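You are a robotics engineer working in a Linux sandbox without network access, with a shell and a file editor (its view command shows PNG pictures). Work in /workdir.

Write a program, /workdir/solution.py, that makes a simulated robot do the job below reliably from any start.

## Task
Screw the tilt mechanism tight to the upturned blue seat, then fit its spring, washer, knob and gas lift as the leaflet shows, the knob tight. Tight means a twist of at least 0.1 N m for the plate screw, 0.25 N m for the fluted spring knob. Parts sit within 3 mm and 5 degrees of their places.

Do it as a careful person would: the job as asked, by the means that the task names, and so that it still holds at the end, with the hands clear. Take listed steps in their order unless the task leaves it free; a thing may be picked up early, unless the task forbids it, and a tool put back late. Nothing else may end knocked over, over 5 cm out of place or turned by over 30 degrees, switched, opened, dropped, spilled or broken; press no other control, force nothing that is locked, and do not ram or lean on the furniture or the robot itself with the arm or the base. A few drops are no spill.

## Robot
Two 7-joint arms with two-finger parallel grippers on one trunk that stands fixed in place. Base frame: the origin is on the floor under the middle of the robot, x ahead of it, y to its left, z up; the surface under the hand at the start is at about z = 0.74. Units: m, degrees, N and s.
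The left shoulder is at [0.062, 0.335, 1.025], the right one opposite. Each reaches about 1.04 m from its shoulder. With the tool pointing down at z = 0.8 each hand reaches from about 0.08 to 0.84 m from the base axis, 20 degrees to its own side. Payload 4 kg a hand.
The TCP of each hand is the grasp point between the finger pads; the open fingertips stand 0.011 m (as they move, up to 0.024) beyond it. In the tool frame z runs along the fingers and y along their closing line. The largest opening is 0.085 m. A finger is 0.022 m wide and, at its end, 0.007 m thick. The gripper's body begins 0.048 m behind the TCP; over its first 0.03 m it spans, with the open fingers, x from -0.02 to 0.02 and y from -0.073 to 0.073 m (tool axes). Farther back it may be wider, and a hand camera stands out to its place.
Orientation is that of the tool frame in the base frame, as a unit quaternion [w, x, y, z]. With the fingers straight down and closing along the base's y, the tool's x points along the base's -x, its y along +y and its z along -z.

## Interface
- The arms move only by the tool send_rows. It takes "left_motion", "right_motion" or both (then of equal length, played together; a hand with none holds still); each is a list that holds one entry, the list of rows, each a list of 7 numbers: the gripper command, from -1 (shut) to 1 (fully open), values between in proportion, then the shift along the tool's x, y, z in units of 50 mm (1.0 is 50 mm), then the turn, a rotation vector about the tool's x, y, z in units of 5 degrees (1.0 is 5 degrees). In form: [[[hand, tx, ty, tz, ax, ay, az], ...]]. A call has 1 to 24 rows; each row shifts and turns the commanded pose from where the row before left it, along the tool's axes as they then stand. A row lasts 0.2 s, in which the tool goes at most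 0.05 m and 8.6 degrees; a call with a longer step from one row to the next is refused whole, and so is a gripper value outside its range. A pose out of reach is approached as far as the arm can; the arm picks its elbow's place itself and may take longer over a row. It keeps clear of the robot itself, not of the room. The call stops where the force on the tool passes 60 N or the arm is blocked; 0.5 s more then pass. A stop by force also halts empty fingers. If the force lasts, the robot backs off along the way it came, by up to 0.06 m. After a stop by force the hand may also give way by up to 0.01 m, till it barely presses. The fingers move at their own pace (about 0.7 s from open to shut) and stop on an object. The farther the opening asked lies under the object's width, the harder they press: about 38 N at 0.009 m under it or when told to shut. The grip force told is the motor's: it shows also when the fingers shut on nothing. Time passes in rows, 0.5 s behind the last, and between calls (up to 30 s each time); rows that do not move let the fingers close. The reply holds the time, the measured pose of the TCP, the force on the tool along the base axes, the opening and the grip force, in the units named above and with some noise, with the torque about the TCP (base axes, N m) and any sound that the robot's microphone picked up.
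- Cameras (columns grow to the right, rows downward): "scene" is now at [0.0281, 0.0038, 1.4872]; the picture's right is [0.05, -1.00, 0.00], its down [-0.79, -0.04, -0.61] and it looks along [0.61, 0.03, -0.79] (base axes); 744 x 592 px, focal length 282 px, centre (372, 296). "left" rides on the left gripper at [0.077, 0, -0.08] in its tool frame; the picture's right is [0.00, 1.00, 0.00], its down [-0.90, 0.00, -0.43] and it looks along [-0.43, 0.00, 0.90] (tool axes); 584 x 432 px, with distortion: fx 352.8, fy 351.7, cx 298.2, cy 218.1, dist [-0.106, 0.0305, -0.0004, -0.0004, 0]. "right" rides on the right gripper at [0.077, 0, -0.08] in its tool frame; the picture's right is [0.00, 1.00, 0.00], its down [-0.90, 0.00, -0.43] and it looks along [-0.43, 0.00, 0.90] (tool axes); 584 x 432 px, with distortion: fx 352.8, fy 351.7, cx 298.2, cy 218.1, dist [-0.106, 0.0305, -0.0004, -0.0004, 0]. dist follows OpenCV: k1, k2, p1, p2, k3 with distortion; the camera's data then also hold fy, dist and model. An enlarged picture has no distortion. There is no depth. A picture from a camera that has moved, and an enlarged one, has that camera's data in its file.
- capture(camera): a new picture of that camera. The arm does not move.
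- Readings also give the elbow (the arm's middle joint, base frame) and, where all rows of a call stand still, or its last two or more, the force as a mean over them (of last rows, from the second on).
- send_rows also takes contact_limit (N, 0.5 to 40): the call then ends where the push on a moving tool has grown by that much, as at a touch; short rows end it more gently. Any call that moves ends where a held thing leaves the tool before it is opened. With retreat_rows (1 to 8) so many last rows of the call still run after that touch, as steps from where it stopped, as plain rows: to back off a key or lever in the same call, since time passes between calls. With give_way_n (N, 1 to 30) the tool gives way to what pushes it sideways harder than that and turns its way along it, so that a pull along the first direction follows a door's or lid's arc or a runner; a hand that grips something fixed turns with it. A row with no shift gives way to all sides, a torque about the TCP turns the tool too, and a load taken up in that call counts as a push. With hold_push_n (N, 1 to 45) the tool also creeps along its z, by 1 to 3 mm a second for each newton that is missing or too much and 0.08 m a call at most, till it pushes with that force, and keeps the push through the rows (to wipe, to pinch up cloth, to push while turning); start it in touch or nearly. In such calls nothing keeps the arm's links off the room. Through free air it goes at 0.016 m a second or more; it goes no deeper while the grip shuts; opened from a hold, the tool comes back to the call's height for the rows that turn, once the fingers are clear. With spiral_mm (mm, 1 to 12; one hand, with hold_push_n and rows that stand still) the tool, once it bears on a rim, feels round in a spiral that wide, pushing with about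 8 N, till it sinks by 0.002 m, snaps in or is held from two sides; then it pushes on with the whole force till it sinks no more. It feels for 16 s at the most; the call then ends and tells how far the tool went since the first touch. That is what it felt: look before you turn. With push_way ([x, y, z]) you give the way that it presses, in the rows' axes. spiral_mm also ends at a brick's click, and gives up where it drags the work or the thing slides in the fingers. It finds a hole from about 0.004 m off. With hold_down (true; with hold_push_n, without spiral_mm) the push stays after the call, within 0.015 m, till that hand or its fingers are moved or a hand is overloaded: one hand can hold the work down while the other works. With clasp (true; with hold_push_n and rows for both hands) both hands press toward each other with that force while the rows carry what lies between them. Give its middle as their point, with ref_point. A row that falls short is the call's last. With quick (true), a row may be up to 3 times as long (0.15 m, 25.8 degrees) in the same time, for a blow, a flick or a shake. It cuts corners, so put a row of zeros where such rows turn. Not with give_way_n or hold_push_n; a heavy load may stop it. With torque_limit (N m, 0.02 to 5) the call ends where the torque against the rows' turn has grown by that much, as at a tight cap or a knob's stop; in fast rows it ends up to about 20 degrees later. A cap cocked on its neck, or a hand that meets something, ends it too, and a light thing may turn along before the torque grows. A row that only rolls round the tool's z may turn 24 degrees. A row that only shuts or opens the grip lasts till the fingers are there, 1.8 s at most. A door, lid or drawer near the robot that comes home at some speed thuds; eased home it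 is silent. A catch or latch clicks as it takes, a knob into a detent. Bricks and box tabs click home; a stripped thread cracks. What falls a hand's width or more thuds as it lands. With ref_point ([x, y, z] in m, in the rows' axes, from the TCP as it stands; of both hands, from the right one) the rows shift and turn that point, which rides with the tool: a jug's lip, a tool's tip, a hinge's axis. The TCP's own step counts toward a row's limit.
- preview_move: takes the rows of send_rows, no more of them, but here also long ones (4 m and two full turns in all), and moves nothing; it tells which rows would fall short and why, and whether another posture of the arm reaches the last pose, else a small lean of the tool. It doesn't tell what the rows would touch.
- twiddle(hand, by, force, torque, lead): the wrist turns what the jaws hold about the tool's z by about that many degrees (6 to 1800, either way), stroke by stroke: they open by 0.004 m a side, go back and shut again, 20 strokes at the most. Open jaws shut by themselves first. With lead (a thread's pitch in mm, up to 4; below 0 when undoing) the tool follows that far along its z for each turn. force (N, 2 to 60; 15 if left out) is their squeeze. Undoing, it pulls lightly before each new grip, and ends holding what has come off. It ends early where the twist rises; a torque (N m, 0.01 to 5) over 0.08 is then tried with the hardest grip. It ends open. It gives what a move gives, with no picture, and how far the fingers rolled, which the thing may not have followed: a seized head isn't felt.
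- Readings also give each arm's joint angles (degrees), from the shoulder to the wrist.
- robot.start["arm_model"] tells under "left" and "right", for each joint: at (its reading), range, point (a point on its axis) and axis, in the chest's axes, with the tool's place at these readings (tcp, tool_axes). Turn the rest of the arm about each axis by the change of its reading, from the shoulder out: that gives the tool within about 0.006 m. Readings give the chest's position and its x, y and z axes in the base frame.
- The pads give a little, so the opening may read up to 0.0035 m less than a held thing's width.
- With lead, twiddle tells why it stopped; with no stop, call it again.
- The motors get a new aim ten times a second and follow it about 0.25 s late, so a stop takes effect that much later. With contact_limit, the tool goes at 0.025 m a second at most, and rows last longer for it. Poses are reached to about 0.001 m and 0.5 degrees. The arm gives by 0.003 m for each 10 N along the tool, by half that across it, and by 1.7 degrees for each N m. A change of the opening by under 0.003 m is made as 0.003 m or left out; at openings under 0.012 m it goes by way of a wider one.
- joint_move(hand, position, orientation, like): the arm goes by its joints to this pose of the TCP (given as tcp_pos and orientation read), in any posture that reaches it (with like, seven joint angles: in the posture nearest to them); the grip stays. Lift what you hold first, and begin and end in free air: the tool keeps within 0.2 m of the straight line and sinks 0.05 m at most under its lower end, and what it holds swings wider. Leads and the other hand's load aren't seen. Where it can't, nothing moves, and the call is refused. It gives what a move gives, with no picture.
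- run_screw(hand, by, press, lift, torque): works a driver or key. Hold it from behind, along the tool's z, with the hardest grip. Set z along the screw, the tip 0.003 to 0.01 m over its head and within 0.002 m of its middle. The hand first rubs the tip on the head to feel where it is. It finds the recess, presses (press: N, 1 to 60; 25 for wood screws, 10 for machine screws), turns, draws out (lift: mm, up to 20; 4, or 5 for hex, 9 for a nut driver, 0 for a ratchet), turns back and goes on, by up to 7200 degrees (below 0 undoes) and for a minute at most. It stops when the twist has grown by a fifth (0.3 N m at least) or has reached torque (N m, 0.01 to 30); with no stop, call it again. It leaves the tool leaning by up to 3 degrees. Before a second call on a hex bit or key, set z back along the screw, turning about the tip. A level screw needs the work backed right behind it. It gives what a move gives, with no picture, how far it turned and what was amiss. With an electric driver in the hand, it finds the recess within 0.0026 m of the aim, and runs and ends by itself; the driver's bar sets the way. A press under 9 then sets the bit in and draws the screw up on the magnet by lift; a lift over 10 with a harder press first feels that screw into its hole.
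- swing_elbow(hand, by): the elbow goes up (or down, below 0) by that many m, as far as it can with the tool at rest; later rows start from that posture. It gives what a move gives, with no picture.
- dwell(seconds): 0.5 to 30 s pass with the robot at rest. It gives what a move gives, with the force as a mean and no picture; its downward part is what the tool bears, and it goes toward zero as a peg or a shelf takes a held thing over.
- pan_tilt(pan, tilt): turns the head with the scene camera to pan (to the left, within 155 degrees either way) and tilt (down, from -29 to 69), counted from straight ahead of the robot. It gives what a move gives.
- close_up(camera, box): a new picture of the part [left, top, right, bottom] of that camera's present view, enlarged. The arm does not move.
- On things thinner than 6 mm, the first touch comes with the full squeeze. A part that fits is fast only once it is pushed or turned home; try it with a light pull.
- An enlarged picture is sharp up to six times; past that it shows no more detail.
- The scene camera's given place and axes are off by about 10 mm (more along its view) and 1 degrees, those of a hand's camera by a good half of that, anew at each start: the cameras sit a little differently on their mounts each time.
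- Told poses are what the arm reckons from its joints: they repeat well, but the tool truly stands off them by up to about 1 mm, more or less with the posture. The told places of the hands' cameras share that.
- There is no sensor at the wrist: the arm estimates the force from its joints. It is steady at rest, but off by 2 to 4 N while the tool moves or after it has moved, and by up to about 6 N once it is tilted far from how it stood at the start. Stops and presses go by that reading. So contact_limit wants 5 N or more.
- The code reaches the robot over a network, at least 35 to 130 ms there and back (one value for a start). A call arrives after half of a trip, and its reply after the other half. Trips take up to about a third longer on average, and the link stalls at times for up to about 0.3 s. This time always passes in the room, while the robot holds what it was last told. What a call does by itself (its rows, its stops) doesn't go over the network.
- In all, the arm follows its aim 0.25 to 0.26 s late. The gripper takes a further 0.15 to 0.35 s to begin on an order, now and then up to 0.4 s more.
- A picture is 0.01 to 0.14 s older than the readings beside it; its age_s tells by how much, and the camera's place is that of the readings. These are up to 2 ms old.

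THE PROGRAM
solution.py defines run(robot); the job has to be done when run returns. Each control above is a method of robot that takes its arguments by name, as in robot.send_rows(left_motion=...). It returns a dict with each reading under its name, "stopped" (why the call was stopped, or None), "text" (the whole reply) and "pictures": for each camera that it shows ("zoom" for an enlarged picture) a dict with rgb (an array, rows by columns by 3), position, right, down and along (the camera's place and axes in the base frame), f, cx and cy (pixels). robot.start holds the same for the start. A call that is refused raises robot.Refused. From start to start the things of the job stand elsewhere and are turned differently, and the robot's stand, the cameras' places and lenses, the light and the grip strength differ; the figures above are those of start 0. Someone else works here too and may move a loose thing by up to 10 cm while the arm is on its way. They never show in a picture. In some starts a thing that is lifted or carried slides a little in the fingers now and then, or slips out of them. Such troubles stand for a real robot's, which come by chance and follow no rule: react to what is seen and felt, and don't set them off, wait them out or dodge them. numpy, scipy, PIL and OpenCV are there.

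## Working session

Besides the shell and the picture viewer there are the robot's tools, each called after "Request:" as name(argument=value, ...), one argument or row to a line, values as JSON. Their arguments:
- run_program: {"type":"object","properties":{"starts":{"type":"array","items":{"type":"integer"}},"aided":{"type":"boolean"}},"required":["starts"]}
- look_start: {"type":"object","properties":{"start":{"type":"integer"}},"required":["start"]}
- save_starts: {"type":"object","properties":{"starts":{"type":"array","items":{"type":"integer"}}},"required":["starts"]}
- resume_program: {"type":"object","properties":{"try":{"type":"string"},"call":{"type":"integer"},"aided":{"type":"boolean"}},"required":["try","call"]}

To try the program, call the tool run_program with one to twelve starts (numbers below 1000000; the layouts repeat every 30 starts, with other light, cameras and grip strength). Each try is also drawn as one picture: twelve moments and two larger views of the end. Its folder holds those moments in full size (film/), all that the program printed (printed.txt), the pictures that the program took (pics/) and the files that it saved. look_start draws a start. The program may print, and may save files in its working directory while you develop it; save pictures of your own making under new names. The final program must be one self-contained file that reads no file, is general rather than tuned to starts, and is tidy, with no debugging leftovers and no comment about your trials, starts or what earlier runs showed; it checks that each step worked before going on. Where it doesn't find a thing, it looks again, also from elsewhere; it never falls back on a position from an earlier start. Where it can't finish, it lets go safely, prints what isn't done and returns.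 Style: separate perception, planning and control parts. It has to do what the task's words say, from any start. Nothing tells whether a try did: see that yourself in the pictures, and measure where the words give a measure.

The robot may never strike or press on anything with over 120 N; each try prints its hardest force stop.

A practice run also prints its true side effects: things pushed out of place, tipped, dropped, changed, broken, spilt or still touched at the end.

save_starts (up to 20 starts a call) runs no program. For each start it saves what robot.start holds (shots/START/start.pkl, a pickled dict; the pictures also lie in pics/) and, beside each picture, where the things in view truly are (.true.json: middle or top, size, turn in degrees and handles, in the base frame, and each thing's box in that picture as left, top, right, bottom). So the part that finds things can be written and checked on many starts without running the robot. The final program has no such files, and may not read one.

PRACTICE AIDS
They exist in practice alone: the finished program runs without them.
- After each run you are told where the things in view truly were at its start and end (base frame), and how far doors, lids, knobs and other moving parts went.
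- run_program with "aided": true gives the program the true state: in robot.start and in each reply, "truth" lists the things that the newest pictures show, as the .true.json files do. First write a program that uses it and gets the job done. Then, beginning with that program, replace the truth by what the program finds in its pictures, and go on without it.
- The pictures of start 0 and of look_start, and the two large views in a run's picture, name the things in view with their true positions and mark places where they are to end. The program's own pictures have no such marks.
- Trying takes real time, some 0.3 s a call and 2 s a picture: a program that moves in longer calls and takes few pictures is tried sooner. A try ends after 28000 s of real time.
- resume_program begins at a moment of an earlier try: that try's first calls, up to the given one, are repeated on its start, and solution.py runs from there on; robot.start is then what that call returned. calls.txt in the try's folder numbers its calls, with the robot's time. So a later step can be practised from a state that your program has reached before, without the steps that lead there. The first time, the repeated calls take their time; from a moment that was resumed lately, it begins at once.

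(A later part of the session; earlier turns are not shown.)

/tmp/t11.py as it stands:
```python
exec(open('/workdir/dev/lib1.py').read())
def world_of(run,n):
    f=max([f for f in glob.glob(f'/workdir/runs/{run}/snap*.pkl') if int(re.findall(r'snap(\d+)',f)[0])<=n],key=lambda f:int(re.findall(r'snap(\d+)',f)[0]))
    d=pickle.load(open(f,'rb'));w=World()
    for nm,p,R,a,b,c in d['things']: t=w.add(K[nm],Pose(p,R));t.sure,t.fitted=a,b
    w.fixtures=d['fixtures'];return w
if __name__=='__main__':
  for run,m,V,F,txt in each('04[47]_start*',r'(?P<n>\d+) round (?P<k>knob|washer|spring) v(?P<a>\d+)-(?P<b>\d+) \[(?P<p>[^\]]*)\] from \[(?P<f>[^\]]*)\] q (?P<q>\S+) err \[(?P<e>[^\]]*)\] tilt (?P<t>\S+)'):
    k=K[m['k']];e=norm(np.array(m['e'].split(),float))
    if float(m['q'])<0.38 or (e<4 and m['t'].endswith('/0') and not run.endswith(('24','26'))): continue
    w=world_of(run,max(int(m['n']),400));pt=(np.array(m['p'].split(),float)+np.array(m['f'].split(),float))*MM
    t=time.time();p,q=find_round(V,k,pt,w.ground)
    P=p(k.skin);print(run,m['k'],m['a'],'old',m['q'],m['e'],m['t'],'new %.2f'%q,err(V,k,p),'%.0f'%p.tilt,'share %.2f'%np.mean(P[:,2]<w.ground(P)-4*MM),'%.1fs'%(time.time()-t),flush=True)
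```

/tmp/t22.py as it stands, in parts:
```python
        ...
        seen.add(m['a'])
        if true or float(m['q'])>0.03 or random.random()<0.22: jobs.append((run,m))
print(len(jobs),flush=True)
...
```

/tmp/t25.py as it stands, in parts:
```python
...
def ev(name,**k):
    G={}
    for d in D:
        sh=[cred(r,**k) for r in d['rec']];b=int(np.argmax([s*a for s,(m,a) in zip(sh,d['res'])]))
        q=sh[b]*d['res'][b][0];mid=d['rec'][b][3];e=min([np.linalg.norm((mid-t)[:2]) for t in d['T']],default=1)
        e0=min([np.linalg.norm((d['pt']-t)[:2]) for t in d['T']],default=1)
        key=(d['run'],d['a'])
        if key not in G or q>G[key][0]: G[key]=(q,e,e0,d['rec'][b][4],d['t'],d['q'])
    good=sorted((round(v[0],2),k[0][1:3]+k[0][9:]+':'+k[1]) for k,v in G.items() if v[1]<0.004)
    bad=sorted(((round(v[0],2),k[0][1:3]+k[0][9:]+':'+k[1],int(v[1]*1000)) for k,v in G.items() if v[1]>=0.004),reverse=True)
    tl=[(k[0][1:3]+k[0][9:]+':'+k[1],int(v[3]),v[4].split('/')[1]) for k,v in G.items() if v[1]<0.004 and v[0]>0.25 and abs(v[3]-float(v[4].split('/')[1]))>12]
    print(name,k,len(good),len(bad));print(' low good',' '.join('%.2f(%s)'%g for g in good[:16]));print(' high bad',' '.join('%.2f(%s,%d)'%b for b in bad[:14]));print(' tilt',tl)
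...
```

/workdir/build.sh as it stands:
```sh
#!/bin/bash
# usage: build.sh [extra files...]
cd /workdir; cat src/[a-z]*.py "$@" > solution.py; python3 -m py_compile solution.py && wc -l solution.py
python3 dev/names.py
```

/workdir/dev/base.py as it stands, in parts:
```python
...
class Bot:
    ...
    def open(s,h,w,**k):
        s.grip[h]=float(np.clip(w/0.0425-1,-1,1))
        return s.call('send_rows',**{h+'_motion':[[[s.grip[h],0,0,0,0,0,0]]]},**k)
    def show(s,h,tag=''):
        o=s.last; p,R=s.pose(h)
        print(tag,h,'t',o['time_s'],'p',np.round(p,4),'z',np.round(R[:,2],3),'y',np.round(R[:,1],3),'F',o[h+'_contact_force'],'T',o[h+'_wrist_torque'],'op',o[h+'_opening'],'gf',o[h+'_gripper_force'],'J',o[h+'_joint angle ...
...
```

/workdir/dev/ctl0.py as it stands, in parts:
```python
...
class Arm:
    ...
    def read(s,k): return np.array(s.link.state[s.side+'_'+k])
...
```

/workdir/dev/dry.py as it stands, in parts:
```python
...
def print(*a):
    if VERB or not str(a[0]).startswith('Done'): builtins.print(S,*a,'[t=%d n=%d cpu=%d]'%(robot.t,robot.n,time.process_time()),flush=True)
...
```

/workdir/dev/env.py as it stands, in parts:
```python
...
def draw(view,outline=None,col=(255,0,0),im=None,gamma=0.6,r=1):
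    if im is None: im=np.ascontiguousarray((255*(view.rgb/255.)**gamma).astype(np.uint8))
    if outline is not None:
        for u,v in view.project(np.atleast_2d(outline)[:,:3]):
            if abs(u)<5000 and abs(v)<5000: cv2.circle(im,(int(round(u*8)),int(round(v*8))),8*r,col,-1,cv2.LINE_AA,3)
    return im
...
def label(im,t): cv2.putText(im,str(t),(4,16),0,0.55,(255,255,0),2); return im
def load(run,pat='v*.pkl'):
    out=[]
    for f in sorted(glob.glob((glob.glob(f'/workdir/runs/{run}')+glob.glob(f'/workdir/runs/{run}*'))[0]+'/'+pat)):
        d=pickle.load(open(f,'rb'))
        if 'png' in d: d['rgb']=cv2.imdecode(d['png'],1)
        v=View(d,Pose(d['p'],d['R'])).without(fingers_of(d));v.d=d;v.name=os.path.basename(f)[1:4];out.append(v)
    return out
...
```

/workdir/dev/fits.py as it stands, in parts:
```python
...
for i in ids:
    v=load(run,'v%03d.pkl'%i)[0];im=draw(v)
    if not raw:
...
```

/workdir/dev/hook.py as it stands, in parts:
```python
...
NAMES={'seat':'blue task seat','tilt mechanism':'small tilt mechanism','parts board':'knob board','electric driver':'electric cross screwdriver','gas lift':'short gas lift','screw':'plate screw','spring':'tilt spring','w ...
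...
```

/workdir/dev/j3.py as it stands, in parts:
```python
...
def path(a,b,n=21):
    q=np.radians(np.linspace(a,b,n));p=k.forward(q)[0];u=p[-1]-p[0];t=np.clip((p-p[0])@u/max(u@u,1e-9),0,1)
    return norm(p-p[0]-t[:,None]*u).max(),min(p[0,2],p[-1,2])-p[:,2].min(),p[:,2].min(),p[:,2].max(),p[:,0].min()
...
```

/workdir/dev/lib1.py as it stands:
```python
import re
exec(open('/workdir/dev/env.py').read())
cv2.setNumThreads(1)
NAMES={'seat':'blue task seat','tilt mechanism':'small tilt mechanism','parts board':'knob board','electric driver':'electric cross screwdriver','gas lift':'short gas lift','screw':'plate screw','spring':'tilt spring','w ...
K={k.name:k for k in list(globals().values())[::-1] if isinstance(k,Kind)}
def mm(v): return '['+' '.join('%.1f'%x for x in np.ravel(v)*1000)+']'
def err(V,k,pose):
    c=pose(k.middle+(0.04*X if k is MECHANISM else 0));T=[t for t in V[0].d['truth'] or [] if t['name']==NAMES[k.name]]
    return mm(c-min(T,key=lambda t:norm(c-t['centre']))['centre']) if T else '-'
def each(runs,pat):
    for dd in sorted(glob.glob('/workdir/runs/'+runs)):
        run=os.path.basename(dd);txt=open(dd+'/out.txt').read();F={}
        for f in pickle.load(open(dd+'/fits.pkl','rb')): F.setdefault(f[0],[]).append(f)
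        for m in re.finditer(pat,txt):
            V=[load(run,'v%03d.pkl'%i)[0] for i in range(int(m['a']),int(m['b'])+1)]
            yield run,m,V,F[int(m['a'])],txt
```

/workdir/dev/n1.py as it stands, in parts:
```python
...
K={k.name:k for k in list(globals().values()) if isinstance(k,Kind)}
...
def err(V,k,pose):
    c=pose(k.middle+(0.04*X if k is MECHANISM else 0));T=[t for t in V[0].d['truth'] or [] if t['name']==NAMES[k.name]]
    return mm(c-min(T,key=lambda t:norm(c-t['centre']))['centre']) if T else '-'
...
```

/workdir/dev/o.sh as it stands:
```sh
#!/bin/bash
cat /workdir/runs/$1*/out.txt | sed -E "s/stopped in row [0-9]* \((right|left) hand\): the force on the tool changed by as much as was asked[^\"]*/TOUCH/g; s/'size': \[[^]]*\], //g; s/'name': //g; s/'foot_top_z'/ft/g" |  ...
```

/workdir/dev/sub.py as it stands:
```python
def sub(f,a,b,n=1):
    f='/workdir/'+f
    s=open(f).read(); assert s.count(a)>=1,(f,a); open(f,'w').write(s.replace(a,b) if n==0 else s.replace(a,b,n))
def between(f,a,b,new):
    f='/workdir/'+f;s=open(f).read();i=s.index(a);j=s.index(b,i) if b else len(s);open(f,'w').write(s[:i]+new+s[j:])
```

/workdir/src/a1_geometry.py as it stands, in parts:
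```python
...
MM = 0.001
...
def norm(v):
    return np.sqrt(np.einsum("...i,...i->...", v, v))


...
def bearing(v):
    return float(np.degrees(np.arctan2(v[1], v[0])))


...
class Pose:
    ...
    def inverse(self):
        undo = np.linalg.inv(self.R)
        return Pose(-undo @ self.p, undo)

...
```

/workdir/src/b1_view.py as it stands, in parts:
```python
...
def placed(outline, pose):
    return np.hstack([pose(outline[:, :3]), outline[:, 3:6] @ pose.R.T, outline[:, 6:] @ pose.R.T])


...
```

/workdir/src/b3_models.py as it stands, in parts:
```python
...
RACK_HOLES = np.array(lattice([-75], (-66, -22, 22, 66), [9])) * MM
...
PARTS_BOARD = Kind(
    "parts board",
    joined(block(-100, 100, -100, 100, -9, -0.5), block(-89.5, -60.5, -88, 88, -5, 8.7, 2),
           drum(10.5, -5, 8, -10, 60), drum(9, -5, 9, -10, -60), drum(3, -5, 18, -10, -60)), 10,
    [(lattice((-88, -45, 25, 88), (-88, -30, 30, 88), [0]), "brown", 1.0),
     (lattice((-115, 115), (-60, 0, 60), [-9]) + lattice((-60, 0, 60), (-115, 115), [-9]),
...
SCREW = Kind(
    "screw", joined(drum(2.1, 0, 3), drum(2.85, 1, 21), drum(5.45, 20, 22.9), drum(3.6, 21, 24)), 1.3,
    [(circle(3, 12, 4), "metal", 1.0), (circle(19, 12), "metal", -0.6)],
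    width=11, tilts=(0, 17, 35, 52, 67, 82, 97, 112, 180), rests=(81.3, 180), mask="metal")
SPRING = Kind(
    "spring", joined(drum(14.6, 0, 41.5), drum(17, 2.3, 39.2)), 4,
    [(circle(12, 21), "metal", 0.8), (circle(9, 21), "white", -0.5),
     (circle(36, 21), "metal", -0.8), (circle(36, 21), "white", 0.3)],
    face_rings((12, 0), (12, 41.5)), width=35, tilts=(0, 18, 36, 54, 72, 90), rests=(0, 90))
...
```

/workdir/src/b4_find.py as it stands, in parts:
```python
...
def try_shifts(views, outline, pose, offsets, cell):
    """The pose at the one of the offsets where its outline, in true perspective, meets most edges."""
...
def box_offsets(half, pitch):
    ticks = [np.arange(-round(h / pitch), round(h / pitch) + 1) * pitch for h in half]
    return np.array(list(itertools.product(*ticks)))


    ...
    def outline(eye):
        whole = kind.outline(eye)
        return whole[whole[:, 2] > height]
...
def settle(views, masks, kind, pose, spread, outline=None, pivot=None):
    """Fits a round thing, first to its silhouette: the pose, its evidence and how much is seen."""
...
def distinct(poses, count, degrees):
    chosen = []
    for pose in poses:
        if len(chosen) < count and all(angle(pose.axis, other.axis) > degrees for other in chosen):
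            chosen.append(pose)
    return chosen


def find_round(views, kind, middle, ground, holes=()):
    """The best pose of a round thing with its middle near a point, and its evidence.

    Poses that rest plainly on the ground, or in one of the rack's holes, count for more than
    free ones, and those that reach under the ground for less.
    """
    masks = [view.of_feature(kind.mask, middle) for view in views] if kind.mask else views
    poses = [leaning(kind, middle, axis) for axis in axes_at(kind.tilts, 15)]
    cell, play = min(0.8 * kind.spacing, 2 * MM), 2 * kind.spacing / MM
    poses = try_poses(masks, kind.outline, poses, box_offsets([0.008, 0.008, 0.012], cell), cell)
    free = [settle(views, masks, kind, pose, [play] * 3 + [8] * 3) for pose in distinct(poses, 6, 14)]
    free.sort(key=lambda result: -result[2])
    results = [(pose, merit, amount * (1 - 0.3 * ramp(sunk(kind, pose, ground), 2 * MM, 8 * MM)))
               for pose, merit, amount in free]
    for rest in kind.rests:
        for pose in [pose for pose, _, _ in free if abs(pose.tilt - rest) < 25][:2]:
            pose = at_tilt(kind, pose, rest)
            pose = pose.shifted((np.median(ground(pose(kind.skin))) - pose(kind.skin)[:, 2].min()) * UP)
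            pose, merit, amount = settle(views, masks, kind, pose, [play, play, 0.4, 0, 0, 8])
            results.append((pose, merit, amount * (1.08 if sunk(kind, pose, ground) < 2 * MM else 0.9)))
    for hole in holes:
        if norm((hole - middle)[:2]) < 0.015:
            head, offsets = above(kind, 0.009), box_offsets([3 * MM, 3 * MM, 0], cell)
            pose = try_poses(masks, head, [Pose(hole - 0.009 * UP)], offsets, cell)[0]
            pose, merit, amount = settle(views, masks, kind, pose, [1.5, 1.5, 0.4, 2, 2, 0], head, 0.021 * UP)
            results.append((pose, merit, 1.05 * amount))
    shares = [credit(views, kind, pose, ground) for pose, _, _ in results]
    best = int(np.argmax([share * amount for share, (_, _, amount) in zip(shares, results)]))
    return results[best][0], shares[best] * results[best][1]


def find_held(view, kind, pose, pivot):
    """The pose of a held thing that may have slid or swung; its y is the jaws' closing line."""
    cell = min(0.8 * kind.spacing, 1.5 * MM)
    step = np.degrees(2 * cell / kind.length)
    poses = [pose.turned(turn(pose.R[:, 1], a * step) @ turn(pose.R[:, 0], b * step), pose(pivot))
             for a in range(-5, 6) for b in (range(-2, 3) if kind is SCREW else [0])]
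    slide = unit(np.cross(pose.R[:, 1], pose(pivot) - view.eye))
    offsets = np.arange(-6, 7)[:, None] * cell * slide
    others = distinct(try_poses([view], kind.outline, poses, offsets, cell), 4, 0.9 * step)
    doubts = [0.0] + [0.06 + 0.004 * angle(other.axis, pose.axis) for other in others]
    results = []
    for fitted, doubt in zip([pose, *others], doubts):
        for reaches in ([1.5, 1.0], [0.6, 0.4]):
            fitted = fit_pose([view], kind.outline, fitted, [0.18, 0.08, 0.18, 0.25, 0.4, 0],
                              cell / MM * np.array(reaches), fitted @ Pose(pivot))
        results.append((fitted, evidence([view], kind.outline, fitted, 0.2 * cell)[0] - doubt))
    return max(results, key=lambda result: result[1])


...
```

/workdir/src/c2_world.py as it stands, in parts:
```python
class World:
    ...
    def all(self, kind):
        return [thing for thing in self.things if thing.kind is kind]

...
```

View /workdir/pics/s.png

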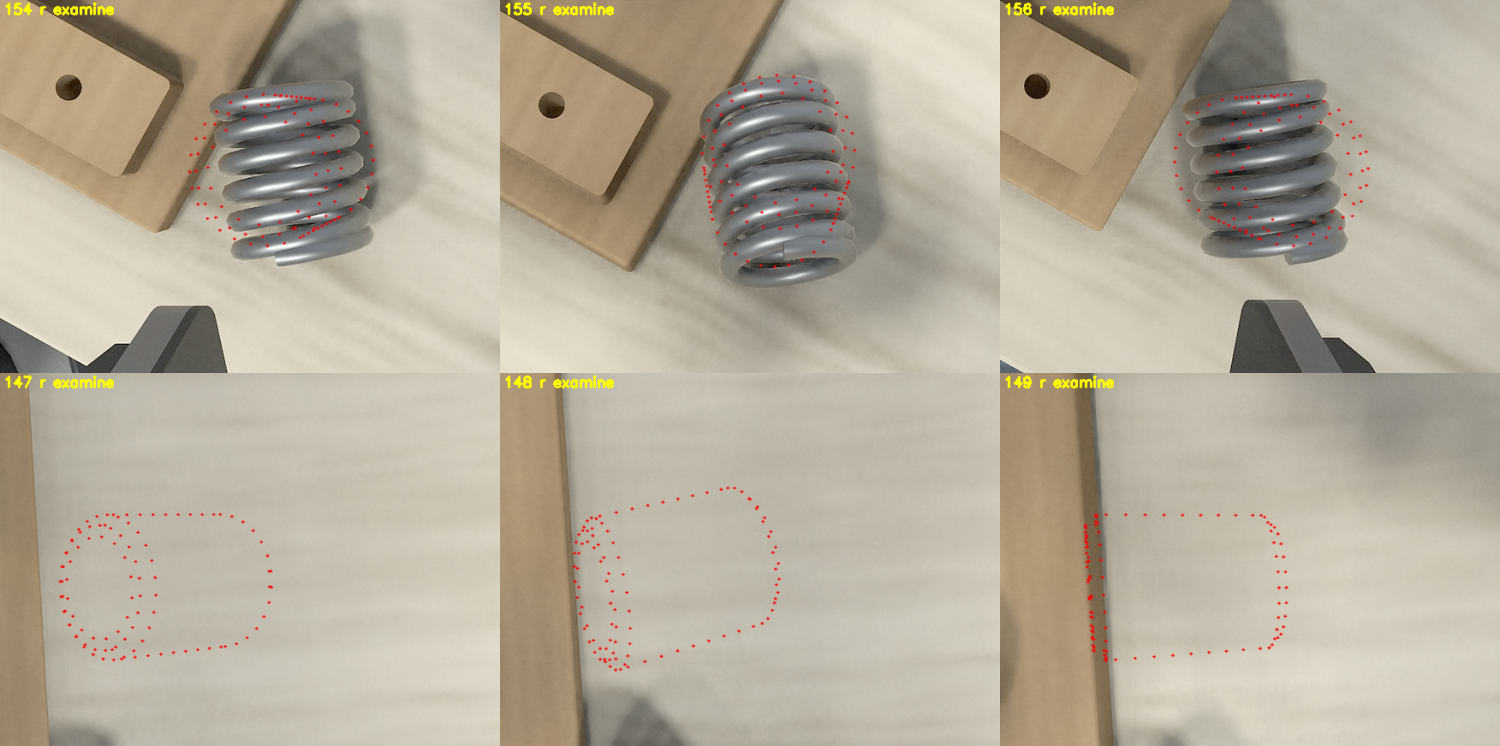

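```bash
cd /workdir && cat > /tmp/t26.py <<'E'
__name__='x';exec(open('/tmp/t11.py').read())
part=int(sys.argv[1])
src=open('/workdir/src/b4_find.py').read()
exec(src[src.index('def find_round'):src.index('def find_held')].replace('return results[best][0], shares[best] * results[best][1]','return [(p(kind.middle),p.tilt,m,a,s) for (p,m,a),s in zip(results,shares)]'))
out=[];n=0
pat=r'(?P<n>\d+) round (?P<k>knob|washer|spring) v(?P<a>\d+)-(?P<b>\d+) \[(?P<p>[^\]]*)\] from \[(?P<f>[^\]]*)\] q (?P<q>\S+) err \[(?P<e>[^\]]*)\] tilt (?P<t>\S+)'
jobs=[]
for dd in sorted(glob.glob('/workdir/runs/04[478]_start*')):
    run=os.path.basename(dd)
    for m in re.finditer(pat,open(dd+'/out.txt').read()):
        e=norm(np.array(m['e'].split(),float));plain=m['t']=='0/0' and e<4
        n+=1
        if (plain and n%5==0) or (not plain and (e<12 or float(m['q'])>0.35)): jobs.append((run,m))
print(len(jobs),flush=True)
for run,m in jobs[part::2]:
    V=[load(run,'v%03d.pkl'%i)[0] for i in range(int(m['a']),int(m['b'])+1)]
    w=world_of(run,max(int(m['n']),400));pt=(np.array(m['p'].split(),float)+np.array(m['f'].split(),float))*MM;k=K[m['k']]
    T=[t for t in V[0].d['truth'] or [] if t['name']==NAMES[k.name]]
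    out.append(dict(run=run,a=m['a'],k=k.name,res=find_round(V,k,pt,w.ground),T=T))
pickle.dump(out,open(f'/tmp/bigset{part}.pkl','wb'))
E
OMP_NUM_THREADS=1 python3 /tmp/t26.py 0 & OMP_NUM_THREADS=1 python3 /tmp/t26.py 1; wait; cat > /tmp/t27.py <<'E'
import pickle,numpy as np
D=pickle.load(open('/tmp/bigset0.pkl','rb'))+pickle.load(open('/tmp/bigset1.pkl','rb'))
for pw in (0,1,2,4):
  print('power',pw)
  for d in sorted(D,key=lambda d:(d['k'],d['run'],d['a'])):
    if not d['T']: continue
    t=d['T'][0];r=max(d['res'],key=lambda r:r[3]*r[4]*max(r[2],0)**pw);e=np.linalg.norm(r[0]-t['centre'])*1000
    tt=t.get('tilt') or 0;dt=abs(r[1]-tt)
    if d['k']!='knob': dt=min(dt,abs(180-r[1]-tt))
    if (e>4 or dt>10) and r[2]*r[4]>0.4: print('  ',d['k'],d['run'],d['a'],'e %.0f tilt %.0f/%.0f q %.2f'%(e,r[1],tt,r[2]*r[4]))
for d in D:
    if d['run']=='048_start58' and d['a']=='154': print([('%.0f %.2f %.1f'%r[1:4]) for r in d['res']])
E
python3 /tmp/t27.py
```

```text
143
143
power 0
   knob 047_start27 1038 e 320 tilt 90/130 q 0.41
   knob 047_start27 302 e 426 tilt 93/130 q 0.41
   knob 047_start27 413 e 426 tilt 94/130 q 0.41
   knob 047_start27 512 e 522 tilt 93/130 q 0.40
   knob 047_start27 649 e 426 tilt 94/130 q 0.41
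   knob 047_start27 674 e 616 tilt 95/130 q 0.41
   knob 047_start27 870 e 426 tilt 94/130 q 0.41
   spring 048_start58 154 e 4 tilt 0/90 q 0.46
   washer 044_start27 116 e 205 tilt 69/0 q 0.45
   washer 044_start28 25 e 4 tilt 0/0 q 0.72
   washer 044_start31 43 e 5 tilt 0/0 q 0.67
   washer 048_start56 168 e 5 tilt 0/0 q 0.68
   washer 048_start56 168 e 5 tilt 0/0 q 0.68
   washer 048_start56 31 e 6 tilt 0/0 q 0.65
power 1
   knob 047_start27 1038 e 320 tilt 90/130 q 0.41
   knob 047_start27 302 e 426 tilt 93/130 q 0.41
   knob 047_start27 413 e 426 tilt 94/130 q 0.41
   knob 047_start27 512 e 522 tilt 93/130 q 0.40
   knob 047_start27 649 e 426 tilt 94/130 q 0.41
   knob 047_start27 674 e 616 tilt 95/130 q 0.41
   knob 047_start27 870 e 426 tilt 94/130 q 0.41
   spring 048_start58 154 e 4 tilt 0/90 q 0.46
   washer 044_start27 116 e 205 tilt 69/0 q 0.45
power 2
   knob 047_start27 1038 e 320 tilt 90/130 q 0.41
   knob 047_start27 302 e 426 tilt 93/130 q 0.41
   knob 047_start27 413 e 426 tilt 94/130 q 0.41
   knob 047_start27 512 e 522 tilt 93/130 q 0.40
   knob 047_start27 649 e 426 tilt 94/130 q 0.41
   knob 047_start27 674 e 616 tilt 95/130 q 0.41
   knob 047_start27 870 e 426 tilt 94/130 q 0.41
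   spring 048_start58 154 e 4 tilt 0/90 q 0.46
   washer 044_start27 116 e 205 tilt 69/0 q 0.45
power 4
   knob 047_start27 1038 e 320 tilt 90/130 q 0.41
   knob 047_start27 302 e 426 tilt 93/130 q 0.41
   knob 047_start27 351 e 410 tilt 161/130 q 0.41
   knob 047_start27 413 e 426 tilt 94/130 q 0.41
   knob 047_start27 512 e 522 tilt 93/130 q 0.40
   knob 047_start27 649 e 426 tilt 94/130 q 0.41
   knob 047_start27 674 e 616 tilt 95/130 q 0.41
   knob 047_start27 870 e 426 tilt 94/130 q 0.41
   spring 048_start58 154 e 4 tilt 0/90 q 0.46
   washer 044_start27 116 e 205 tilt 69/0 q 0.45
['74 0.50 7.1', '3 0.51 6.2', '39 0.49 6.0', '53 0.48 5.9', '57 0.48 5.9', '52 0.44 5.4', '0 0.45 8.5', '90 0.56 10.1']
['58 0.49 6.0', '0 0.49 6.6', '34 0.48 5.9', '15 0.47 5.7', '74 0.46 5.7', '56 0.44 5.5', '0 0.46 8.6', '0 0.45 8.5', '90 0.44 7.9']
```

```bash
cd /workdir && sed -i 's/b=int(np.argmax(\[s\*a for/b=int(np.argmax([s*a*max(m,0)**PW for/; s/^ev(.now.*/for PW in (0,1): ev(PW,full=0.5)/' /tmp/t25.py && python3 /tmp/t25.py
```

```text
0 {'full': 0.5} 319 397
 low good 0.23(4428:99) 0.24(4855:293) 0.25(4854:69) 0.27(4856:34) 0.30(4854:142) 0.31(4827:164) 0.33(442:85) 0.33(4740:107) 0.33(4740:40) 0.33(4740:84) 0.34(4855:785) 0.35(442:34) 0.36(4428:63) 0.36(4743:105) 0.36(4749:158) 0.36(4827:47)
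 high bad 0.22(4727:74,90) 0.22(4444:57,71) 0.21(4854:50,143) 0.20(4827:40,97) 0.20(4743:3412,82) 0.20(4427:37,86) 0.19(4431:46,16) 0.19(4427:1561,108) 0.18(4860:40,114) 0.18(4743:1393,396) 0.18(4740:49,101) 0.17(4856:49,97) 0.17(4743:403,289) 0.17(4743:2823,403)
 tilt [('4856:34', 52, '81'), ('4855:785', 51, '81')]
1 {'full': 0.5} 319 397
 low good 0.22(4827:164) 0.23(4428:99) 0.24(4855:293) 0.26(4854:69) 0.27(4856:34) 0.31(4854:142) 0.33(442:85) 0.33(4740:40) 0.33(4740:84) 0.34(4855:785) 0.35(442:34) 0.36(4428:63) 0.36(4743:105) 0.36(4749:158) 0.36(4827:47) 0.37(4427:321)
 high bad 0.22(4727:74,90) 0.22(4444:57,71) 0.21(4854:50,143) 0.20(4743:3412,82) 0.20(4427:37,86) 0.19(4431:46,16) 0.19(4427:1561,108) 0.18(4860:40,114) 0.18(4743:1393,396) 0.18(4740:49,101) 0.17(4856:49,97) 0.17(4743:403,289) 0.17(4743:2823,403) 0.17(4743:1788,291)
 tilt [('4856:34', 52, '81'), ('4854:69', 102, '81'), ('4855:785', 51, '81')]
```

```bash
cd /workdir && cat > /tmp/e5.py <<'E'
exec(open('/workdir/dev/sub.py').read())
sub('src/b4_find.py','''        for pose in [pose for pose, _, _ in free if abs(pose.tilt - rest) < 25][:2]:
''','''        fitted = [pose for pose, _, _ in free if abs(pose.tilt - rest) < 25]
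        for pose in fitted[:2] + distinct([pose for pose in poses if abs(pose.tilt - rest) < 5], 2, 25):
''')
sub('src/b4_find.py','''    best = int(np.argmax([share * amount for share, (_, _, amount) in zip(shares, results)]))
''','''    best = int(np.argmax([share * amount * (1.0 if kind.mask else max(merit, 0))
                          for share, (_, merit, amount) in zip(shares, results)]))
''')
E
python3 /tmp/e5.py; OMP_NUM_THREADS=1 python3 /tmp/t26.py 0 & OMP_NUM_THREADS=1 python3 /tmp/t26.py 1; wait; sed -i 's/(0,1,2,4)/(1,)/' /tmp/t27.py; python3 /tmp/t27.py
```

```text
143
143
power 1
   knob 047_start27 1038 e 320 tilt 90/130 q 0.41
   knob 047_start27 302 e 426 tilt 93/130 q 0.41
   knob 047_start27 413 e 426 tilt 94/130 q 0.41
   knob 047_start27 512 e 522 tilt 93/130 q 0.40
   knob 047_start27 649 e 426 tilt 94/130 q 0.41
   knob 047_start27 674 e 616 tilt 95/130 q 0.41
   knob 047_start27 870 e 426 tilt 94/130 q 0.41
   spring 048_start58 154 e 4 tilt 0/90 q 0.46
   washer 044_start27 116 e 205 tilt 69/0 q 0.45
['74 0.50 7.1', '3 0.51 6.2', '39 0.49 6.0', '53 0.48 5.9', '57 0.48 5.9', '52 0.44 5.4', '0 0.45 8.5', '0 0.45 8.4', '90 0.56 10.1', '90 0.56 10.2', '90 0.57 10.3']
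['58 0.49 6.0', '0 0.49 6.6', '34 0.48 5.9', '15 0.47 5.7', '74 0.46 5.7', '56 0.44 5.5', '0 0.46 8.6', '0 0.45 8.5', '0 0.46 8.6', '90 0.44 7.9', '90 0.44 8.2', '90 0.44 8.2']
```

```bash
cd /workdir && cat > /tmp/t28.py <<'E'
__name__='x';exec(open('/tmp/t11.py').read())
run='048_start58';V=[load(run,'v%03d.pkl'%i)[0] for i in (154,155,156)];w=world_of(run,970)
src=open('/workdir/src/b4_find.py').read()
f=src[src.index('def find_round'):src.index('def find_held')].replace('return results[best][0], shares[best] * results[best][1]','return [(p,m,a,s) for (p,m,a),s in zip(results,shares)]')
rng=np.random.default_rng(0)
for var in (0,1):
  g=f if not var else f.replace("            pose, merit, amount = settle(views, masks, kind, pose, [play, play, 0.4, 0, 0, 8])","            pose = try_shifts(masks, kind.outline, pose, box_offsets([0.008, 0.008, 0], cell), cell)\n            pose, merit, amount = settle(views, masks, kind, pose, [play, play, 0.4, 0, 0, 8])")
  exec(g)
  for pt in ([.5059,-.3397,.7607],[.5127,-.343,.7598],[.515,-.35,.757],[.507,-.348,.76]):
    r=find_round(V,SPRING,np.array(pt),w.ground)
    print(var,['%s %.0f %.2f'%(err(V,SPRING,p),bearing(p.axis),m) for p,m,a,s in r if p.tilt>85])
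E
python3 /tmp/t28.py
```

```text
0 ['[-0.2 0.4 0.9] -142 0.56', '[-0.2 0.4 0.9] 37 0.56', '[-0.3 0.4 0.9] -142 0.57']
0 ['[1.7 1.6 -1.3] -141 0.44', '[-2.7 7.1 -1.2] 4 0.44', '[-2.7 7.1 -1.2] -176 0.44']
0 ['[-0.2 0.4 0.8] -142 0.56', '[-0.2 0.2 0.7] -143 0.57', '[0.0 -0.0 0.7] 36 0.56']
0 ['[-0.8 1.3 -3.1] -146 0.53', '[0.7 -0.5 -3.9] 32 0.52', '[-0.3 0.4 0.9] -142 0.57', '[-0.2 0.4 1.0] 38 0.57', '[-0.4 0.4 0.6] -143 0.57', '[0.0 -0.0 0.7] 36 0.56']
1 ['[-0.3 0.3 0.4] -141 0.56', '[0.1 -0.3 0.1] 36 0.57', '[-0.1 0.1 0.2] -143 0.57']
1 ['[-0.4 0.2 0.1] -141 0.56', '[-3.2 7.2 -1.3] 3 0.46', '[-3.2 7.2 -1.3] -177 0.46']
1 ['[-0.2 0.4 0.8] -142 0.56', '[-0.4 0.4 0.6] -143 0.57', '[-0.3 0.5 0.6] 37 0.56']
1 ['[-0.8 1.3 -3.1] -146 0.53', '[0.7 -0.5 -3.9] 32 0.52', '[-0.3 0.4 0.9] -142 0.57', '[-0.3 0.4 0.8] 37 0.57', '[-0.4 0.4 0.6] -143 0.57', '[-0.3 0.5 0.6] 37 0.56']
```

```bash
cd /workdir && cat > /tmp/e6.py <<'E'
exec(open('/workdir/dev/sub.py').read())
sub('src/b4_find.py','''            pose, merit, amount = settle(views, masks, kind, pose, [play, play, 0.4, 0, 0, 8])
''','''            pose = try_shifts(masks, kind.outline, pose, box_offsets([4 * cell, 4 * cell, 0], cell), cell)
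            pose, merit, amount = settle(views, masks, kind, pose, [play, play, 0.4, 0, 0, 8])
''')
E
python3 /tmp/e6.py; sed -i 's/random.random()<0.22/random.random()<0.05/' /tmp/t22.py; (OMP_NUM_THREADS=1 python3 /tmp/t26.py 0; OMP_NUM_THREADS=1 python3 /tmp/t22.py 0) & (OMP_NUM_THREADS=1 python3 /tmp/t26.py 1;  OMP_NUM_THREADS=1 python3 /tmp/t22.py 1); wait; python3 /tmp/t27.py; python3 /tmp/t25.py
```

```text
143
143
545
545
Still running in the background as job /tmp/bash_jobs.1000/aead5bc3f2b9 (pid 8102).
```

```bash
cd /workdir; cat /tmp/bash_jobs.1000/aead5bc3f2b9/stdout /tmp/bash_jobs.1000/aead5bc3f2b9/stderr; cat /tmp/bash_jobs.1000/aead5bc3f2b9/rc; ps aux | grep 't2[26]' | head; grep -n "4 \* cell" src/b4_find.py
```

```text
143
143
545
545
power 1
   knob 047_start27 1038 e 320 tilt 90/130 q 0.41
   knob 047_start27 302 e 426 tilt 93/130 q 0.41
   knob 047_start27 413 e 426 tilt 94/130 q 0.41
   knob 047_start27 512 e 522 tilt 93/130 q 0.40
   knob 047_start27 649 e 426 tilt 94/130 q 0.41
   knob 047_start27 674 e 616 tilt 95/130 q 0.41
   knob 047_start27 870 e 426 tilt 94/130 q 0.41
   washer 044_start27 116 e 205 tilt 69/0 q 0.45
['74 0.50 7.1', '3 0.51 6.2', '39 0.49 6.0', '53 0.48 5.9', '57 0.48 5.9', '52 0.44 5.4', '0 0.47 8.8', '0 0.46 8.6', '90 0.56 10.2', '90 0.57 10.3', '90 0.57 10.3']
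['58 0.49 6.0', '0 0.49 6.6', '34 0.48 5.9', '15 0.47 5.7', '74 0.46 5.7', '56 0.44 5.5', '0 0.46 8.7', '0 0.47 8.8', '0 0.46 8.6', '90 0.56 10.2', '90 0.46 8.5', '90 0.46 8.5']
0 {'full': 0.5} 320 159
 low good 0.24(4855:293) 0.25(4854:69) 0.28(4424:166) 0.29(4428:99) 0.31(4827:164) 0.32(4854:142) 0.33(442:85) 0.33(4740:107) 0.33(4740:40) 0.33(4740:84) 0.34(4855:785) 0.35(442:34) 0.36(4428:63) 0.36(4827:47) 0.37(4427:321) 0.37(4428:89)
 high bad 0.26(4431:46,8) 0.24(4827:40,93) 0.24(4427:40,96) 0.22(4860:40,121) 0.22(4727:74,90) 0.20(4743:3412,82) 0.20(4743:1795,168) 0.19(4427:1561,108) 0.18(4743:1393,396) 0.17(4743:403,289) 0.17(4743:1788,291) 0.16(4843:68,93) 0.16(4827:70,88) 0.16(4743:3179,288)
 tilt [('4855:785', 51, '81')]
1 {'full': 0.5} 320 159
 low good 0.22(4827:164) 0.22(4854:69) 0.24(4855:293) 0.28(4424:166) 0.29(4428:99) 0.32(4854:142) 0.33(442:85) 0.33(4740:40) 0.33(4740:84) 0.34(4855:785) 0.35(442:34) 0.36(4428:63) 0.36(4827:47) 0.37(4427:321) 0.37(4428:89) 0.37(4740:107)
 high bad 0.26(4431:46,8) 0.24(4827:40,93) 0.24(4427:40,96) 0.22(4860:40,121) 0.22(4727:74,90) 0.20(4743:3412,82) 0.20(4743:1795,168) 0.19(4427:1561,108) 0.18(4743:1393,396) 0.17(4743:403,289) 0.17(4743:2823,403) 0.17(4743:1788,291) 0.16(4843:68,93) 0.16(4743:672,378)
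 tilt [('4855:785', 51, '81')]
0
282:            pose = try_shifts(masks, kind.outline, pose, box_offsets([4 * cell, 4 * cell, 0], cell), cell)
```

```bash
cd /workdir && cat > /tmp/t29.py <<'E'
__name__='x';exec(open('/tmp/t11.py').read())
D=pickle.load(open('/tmp/screwset0.pkl','rb'))+pickle.load(open('/tmp/screwset1.pkl','rb'))
ims=[]
for run,a in (('044_start31',46),('048_start27',40),('048_start60',40),('047_start27',74)):
    d=[d for d in D if d['run']==run and int(d['a'])==a][0]
    V=[load(run,'v%03d.pkl'%i)[0] for i in range(a,a+3)];w=world_of(run,400)
    p,q=find_round(V,SCREW,d['pt'],w.ground,w.all(PARTS_BOARD)[0].pose(RACK_HOLES))
    ims+=[label(draw(v,placed(SCREW.outline(p.inverse()(v.eye)),p),gamma=0.8),'%s %.2f t%.0f'%(run,q,p.tilt)) for v in V]
show(ims,6,330)
E
python3 /tmp/t29.py
```

```text
(no output)
```

View /workdir/pics/s.png

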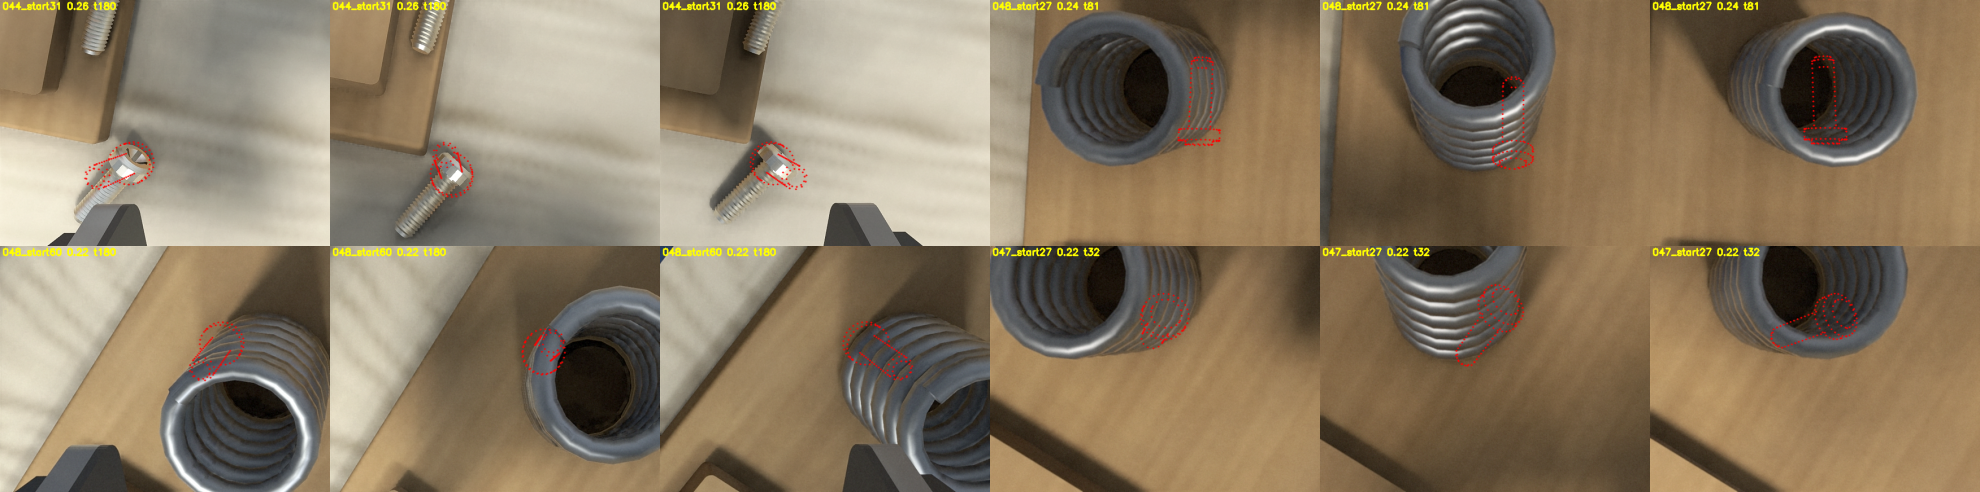

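```bash
cd /workdir && cat dev/dryall.sh; ls /tmp/dry | head -3; ./build.sh; timeout 560 dev/dryall.sh 0 3 7 12 17 22 25 28 2>&1 | tail -20
```

```text
#!/bin/bash
cd /workdir; rm -f /tmp/dry/*; L=${@:-0 1 2 3 4 5 6 7 8 9 10 11 12 13 15 16 17 18 19 20 21 22 23 24 25 26 27 28 29}
echo $L | tr ' ' '\n' | xargs -P2 -I{} sh -c 'timeout 200 python3 dev/dry.py {} -v > /tmp/dry/{}.txt 2>&1'
cd /tmp/dry; for f in $(ls | sort -n); do grep -v "Done\|plan \|^  File\|^    [a-z~^]" $f | cut -c1-150 | awk '!s[substr($0,1,40)]++' | head -4; done
0.txt
1.txt
10.txt
2899 solution.py
0 END pics 146 joint moves 13 loaded 1 [t=837 n=820 cpu=39]
3 END pics 134 joint moves 13 loaded 1 [t=734 n=703 cpu=27]
7 END pics 138 joint moves 8 loaded 1 [t=739 n=744 cpu=30]
12 END pics 134 joint moves 15 loaded 0 [t=743 n=709 cpu=27]
17 END pics 138 joint moves 11 loaded 0 [t=770 n=759 cpu=28]
22 END pics 130 joint moves 12 loaded 1 [t=753 n=721 cpu=26]
25 END pics 138 joint moves 16 loaded 1 [t=851 n=795 cpu=38]
28 END pics 146 joint moves 15 loaded 0 [t=853 n=804 cpu=36]
```

```bash
cd /workdir && mkdir -p old/v049 && cp src/* old/v049/ && cat src/a1_geometry.py src/a2_shapes.py src/b2_calibrate.py
```

```text
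"""Assembles the tilt mechanism, its screws, spring, washer, knob and gas lift on a seat."""
import collections
import copy
import functools
import itertools

import cv2
import numpy as np
from scipy import ndimage, signal
from scipy.spatial.transform import Rotation

# ======================================================================================
# Geometry
# ======================================================================================

MM = 0.001
X, Y, UP = np.eye(3)


class Failure(Exception):
    """A step of the job did not work."""


def norm(v):
    return np.sqrt(np.einsum("...i,...i->...", v, v))


def unit(v):
    return np.asarray(v, float) / norm(v)[..., None]


def spin(vector):
    return cv2.Rodrigues(np.array(vector, float))[0]


def turn(axis, degrees):
    return spin(unit(axis) * np.radians(degrees))


def rotvec(matrix):
    if np.ndim(matrix) == 2 and 1e-7 < 3 - np.trace(matrix) < 3.9:
        return cv2.Rodrigues(np.array(matrix, float))[0].ravel()
    return Rotation.from_matrix(matrix).as_rotvec()


def heading(degrees):
    return np.array([np.cos(np.radians(degrees)), np.sin(np.radians(degrees)), 0.0])


def bearing(v):
    return float(np.degrees(np.arctan2(v[1], v[0])))


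def angle(a, b):
    return float(np.degrees(np.arccos(np.clip(unit(a) @ unit(b), -1, 1))))


def wrap(degrees, period=360.0):
    return (degrees + period / 2) % period - period / 2


def swing(a, b):
    """The smallest rotation that takes direction a to direction b."""
    axis = np.cross(unit(a), unit(b))
    if norm(axis) < 1e-9:
        return np.eye(3) if np.dot(a, b) > 0 else turn(across(a)[0], 180)
    return turn(axis, angle(a, b))


def across(axis):
    """Two unit vectors square to the axis and to each other."""
    axis = unit(axis)
    u = unit(np.cross(axis, X if abs(axis[0]) < 0.8 else Y))
    return u, np.cross(axis, u)


def level(point, z):
    return np.array([point[0], point[1], z])


def tool_axes(yaw, pitch):
    """Fingers down, then swung by pitch toward the heading yaw; the camera trails them."""
    return turn(UP, yaw) @ np.diag([-1.0, 1.0, -1.0]) @ turn(Y, -pitch)


class Pose:
    """A rigid placement: position p and axes R (as columns)."""

    def __init__(self, p=(0, 0, 0), R=None):
        self.p = np.array(p, float)
        self.R = np.eye(3) if R is None else np.array(R, float)

    def __matmul__(self, other):
        return Pose(self.p + self.R @ other.p, self.R @ other.R)

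    def __call__(self, points):
        return np.asarray(points, float) @ self.R.T + self.p

    def inverse(self):
        undo = np.linalg.inv(self.R)
        return Pose(-undo @ self.p, undo)

    def shifted(self, offset):
        return Pose(self.p + offset, self.R)

    def turned(self, rotation, about):
        return Pose(about + rotation @ (self.p - about), rotation @ self.R)

    def nudged(self, six):
        """This pose after a small shift and turn, both in its own axes."""
        return self @ Pose(six[:3], spin(six[3:6]))

    def gap(self, other):
        """Distance (m) and angle (degrees) to another pose."""
        return norm(other.p - self.p), np.degrees(norm(rotvec(self.R.T @ other.R)))

    def toward(self, other, share):
        return Pose(self.p + share * (other.p - self.p),
                    self.R @ spin(share * rotvec(self.R.T @ other.R)))

    @property
    def axis(self):
        return self.R[:, 2]

    @property
    def yaw(self):
        return bearing(self.R[:, 0])

    @property
    def tilt(self):
        return angle(self.axis, UP)

    def levelled(self):
        return Pose(self.p, swing(self.axis, UP) @ self.R)


# A shape is an array with a row for each of its solids: middle, axes, half sizes and the
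# radius of the upright edges. Solids are entered in mm.

def block(x0, x1, y0, y1, z0, z1, rounding=0.0):
    low, high = np.array([[x0, y0, z0], [x1, y1, z1]]) * MM
    return np.r_[(low + high) / 2, np.eye(3).ravel(), np.abs(high - low) / 2, rounding * MM][None]


def drum(radius, z0, z1, x=0.0, y=0.0):
    return block(x - radius, x + radius, y - radius, y + radius, z0, z1, radius)


def joined(*shapes):
    return np.vstack([np.zeros((0, 16)), *shapes])


def moved(shape, pose):
    axes = pose.R @ shape[:, 3:12].reshape(-1, 3, 3)
    return np.hstack([pose(shape[:, :3]), axes.reshape(-1, 9), shape[:, 12:]])


def grown(shape, margin):
    return shape + np.r_[np.zeros(12), np.full(4, margin)]


def distance(shape, points):
    """From each point to the nearest solid; below zero inside one."""
    flat = np.asarray(points, np.float32).reshape(-1, 3)
    nearest = np.full(len(flat), np.inf, np.float32)
    shape = shape.astype(np.float32)
    axes, rounding = shape[:, 3:12].reshape(-1, 3, 3).transpose(2, 0, 1), shape[:, 15:]
    for first in range(0, len(flat) if len(shape) else 0, 2000):
        chunk = flat[first:first + 2000].T
        x, y, z = (np.abs(way @ chunk - (way * shape[:, :3]).sum(1)[:, None]) - half[:, None]
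                   for way, half in zip(axes, shape[:, 12:15].T))
        x, y = x + rounding, y + rounding
        side = (np.sqrt(np.maximum(x, 0) ** 2 + np.maximum(y, 0) ** 2)
                + np.minimum(np.maximum(x, y), 0) - rounding)
        nearest[first:first + 2000] = (np.sqrt(np.maximum(side, 0) ** 2 + np.maximum(z, 0) ** 2)
                                       + np.minimum(np.maximum(side, z), 0)).min(0)
    return nearest.reshape(np.shape(points)[:-1])


def skin(shape, spacing):
    """Points on the faces and edges of the solids, at most spacing apart."""
    parts = []
    for row in shape:
        half, rounding = row[12:15], row[15]
        ticks = [np.linspace(-h, h, int(2 * h / spacing) + 2) for h in half]
        grid = np.array(list(itertools.product(*ticks)))
        grid = grid[(np.abs(grid) > half - 1e-9).any(1)]
        core = np.clip(grid[:, :2], rounding - half[:2], half[:2] - rounding)
        beyond = grid[:, :2] - core
        grid[:, :2] = core + beyond * np.minimum(rounding / (norm(beyond) + 1e-12), 1)[:, None]
        parts.append(Pose(row[:3], row[3:12].reshape(3, 3))(grid))
    return np.vstack(parts)


def rims(solid):
    """Points round the top and the foot of a solid, enough to span it."""
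    half, rounding = solid[12:15], solid[15]
    ways = np.array([heading(a) for a in np.arange(11.25, 360, 22.5)])
    rim = np.sign(ways) * (half - rounding) + rounding * ways
    return Pose(solid[:3], solid[3:12].reshape(3, 3))(np.vstack([rim + half[2] * UP, rim - half[2] * UP]))


def hidden(shape, points, eye):
    """Whether the shape stands between the eye and each point."""
    steps = np.r_[np.geomspace(0.004, 0.12, 10), np.linspace(0.14, 0.95, 24)][:, None, None]
    return distance(shape, points + steps * (eye - points)).min(0) < -0.15 * MM


def height_at(shape, points):
    """The top of the highest level solid over or under each point."""
    top = np.zeros(np.shape(points)[:-1])
    for row in shape:
        over = distance(row[None], points * [1, 1, 0] + row[2] * UP) <= 0
        top = np.maximum(top, over * (row[2] + row[14]))
    return top


def grid(centre, half_x, half_y, pitch):
    """Places in a level rectangle, by rows and columns."""
    xs, ys = (np.arange(-round(h / pitch), round(h / pitch) + 1) * pitch for h in (half_x, half_y))
    return centre + xs[:, None, None] * X + ys[None, :, None] * Y



# ======================================================================================
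# The hand and the things, as shapes
# ======================================================================================

TABLE = 0.74
WIDEST, PAD_LENGTH = 0.085, 0.0375
MOUNT = Pose([0.077, 0, -0.079], spin(rotvec([[0, -0.903, -0.43], [1, 0, 0], [0, -0.43, 0.903]])))


def pad_rear(opening):
    """Where the pads begin along the tool's z; they swing forward as the jaws shut."""
    return np.interp(opening, [0.0, 0.012, 0.027, 0.042, 0.057, 0.072, 0.085],
                     [-0.0130, -0.0131, -0.0138, -0.0152, -0.0176, -0.0215, -0.0265])


def finger_shapes(opening):
    """The pads, and the links behind them, in the tool frame."""
    gap, rear = opening / 2 / MM, pad_rear(opening) / MM
    wide, crank = 45 + 28 * opening / WIDEST, 0.68 - 0.8 * opening / WIDEST
    knuckle = np.array([0, 30.6 + 31.7 * np.cos(crank), -90 + 31.7 * np.sin(crank)])
    lean = -np.degrees(np.arctan2(gap + 25 - knuckle[1], rear - 20 - knuckle[2]))
    pads = [block(-11, 11, s * gap, s * (gap + 6.6), rear, rear + 37.5) for s in (1, -1)]
    links = [solid for s in (1, -1) for solid in (
        block(-8, 8, s * (gap + 5), s * (gap + 11), rear, rear + 20),
        block(-14, 14, s * (gap + 1), s * (gap + 22), rear - 22, rear),
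        block(-20, 20, s * gap * 0.6, s * wide, -85, -40),
        moved(block(-13, 13, -8, 8, -6, 44), Pose(knuckle * [1, s, 1] * MM, turn(X, s * lean))))]
    return joined(*pads), joined(*links, block(-20, 20, -30, 30, -95, -48))


HAND_BODY = joined(drum(38, -175, -90), drum(48, -370, -175), block(-55, -30, -20, 20, -122, -80),
                   block(37, 98, -15, 15, -118, -80), block(37, 85, -46, 46, -175, -140))


# ---- Where a hand's camera sits, from pictures of the finger pads ----

PAD_PICTURES = [(0.085, [64, 240, 236, 380]), (0.085, [358, 240, 530, 380]),
                (0.042, [166, 235, 430, 430]), (0.012, [196, 235, 400, 386])]


def pad_outline(opening):
    rear = pad_rear(opening)
    parts = []
    for side in (1, -1):
        face, inner, outer = (side * (opening / 2 + d) for d in (0.0, 1.54 * MM, 6.58 * MM))
        trimmed = outer - side * 0.5 * MM
        tip, end = rear + 35.19 * MM, rear + PAD_LENGTH
        parts += [line([0.011, inner, rear + MM], [0.011, inner, rear + 0.031], 12, side * Y),
                  line([0.011, outer, rear + MM], [0.011, outer, rear + 0.022], 10, -side * Y),
                  line([0.011, inner + side * 0.5 * MM, rear], [0.011, trimmed, rear], 8, UP),
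                  line([0.0102, inner, tip], [0.0102, trimmed, tip], 8),
                  line([-0.011, face, rear + 0.008], [-0.011, face, rear + 0.030], 8),
                  line([-0.006, face, end], [0.006, face, end], 5)]
    return np.vstack(parts)


def find_mount(pictures, openings):
    """The camera's pose in the tool frame, and how well the pads bear it out."""
    views = [View(picture, MOUNT) for picture in pictures]
    shifts = np.array(list(itertools.product(np.arange(-18, 18.1, 1.5) * MM, repeat=3)))
    merit = 0
    for view, opening in zip(views, openings):
        shifted = np.tile(pad_outline(opening)[::2], (len(shifts), 1, 1))
        shifted[..., :3] -= shifts[:, None]
        merit = merit + support(view, shifted, view.pixels(0.6 * MM, np.zeros(3)))

    def model(x, view):
        k = views.index(view)
        pads = pad_outline(openings[k] + x[6 + max(k - 1, 0)])
        return placed(pads, MOUNT @ MOUNT.nudged(x).inverse())

    x, share = fit_outline(
        views, model, np.r_[MOUNT.R.T @ shifts[np.argmax(merit)], np.zeros(6)],
        [0.005] * 3 + [0.01] * 3 + [0.05 * MM, 0.5 * MM, 0.5 * MM],
        np.array([2, 1.2, 0.6, 0.4, 0.3, 0.3]) * MM)
    return MOUNT.nudged(x), share
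```

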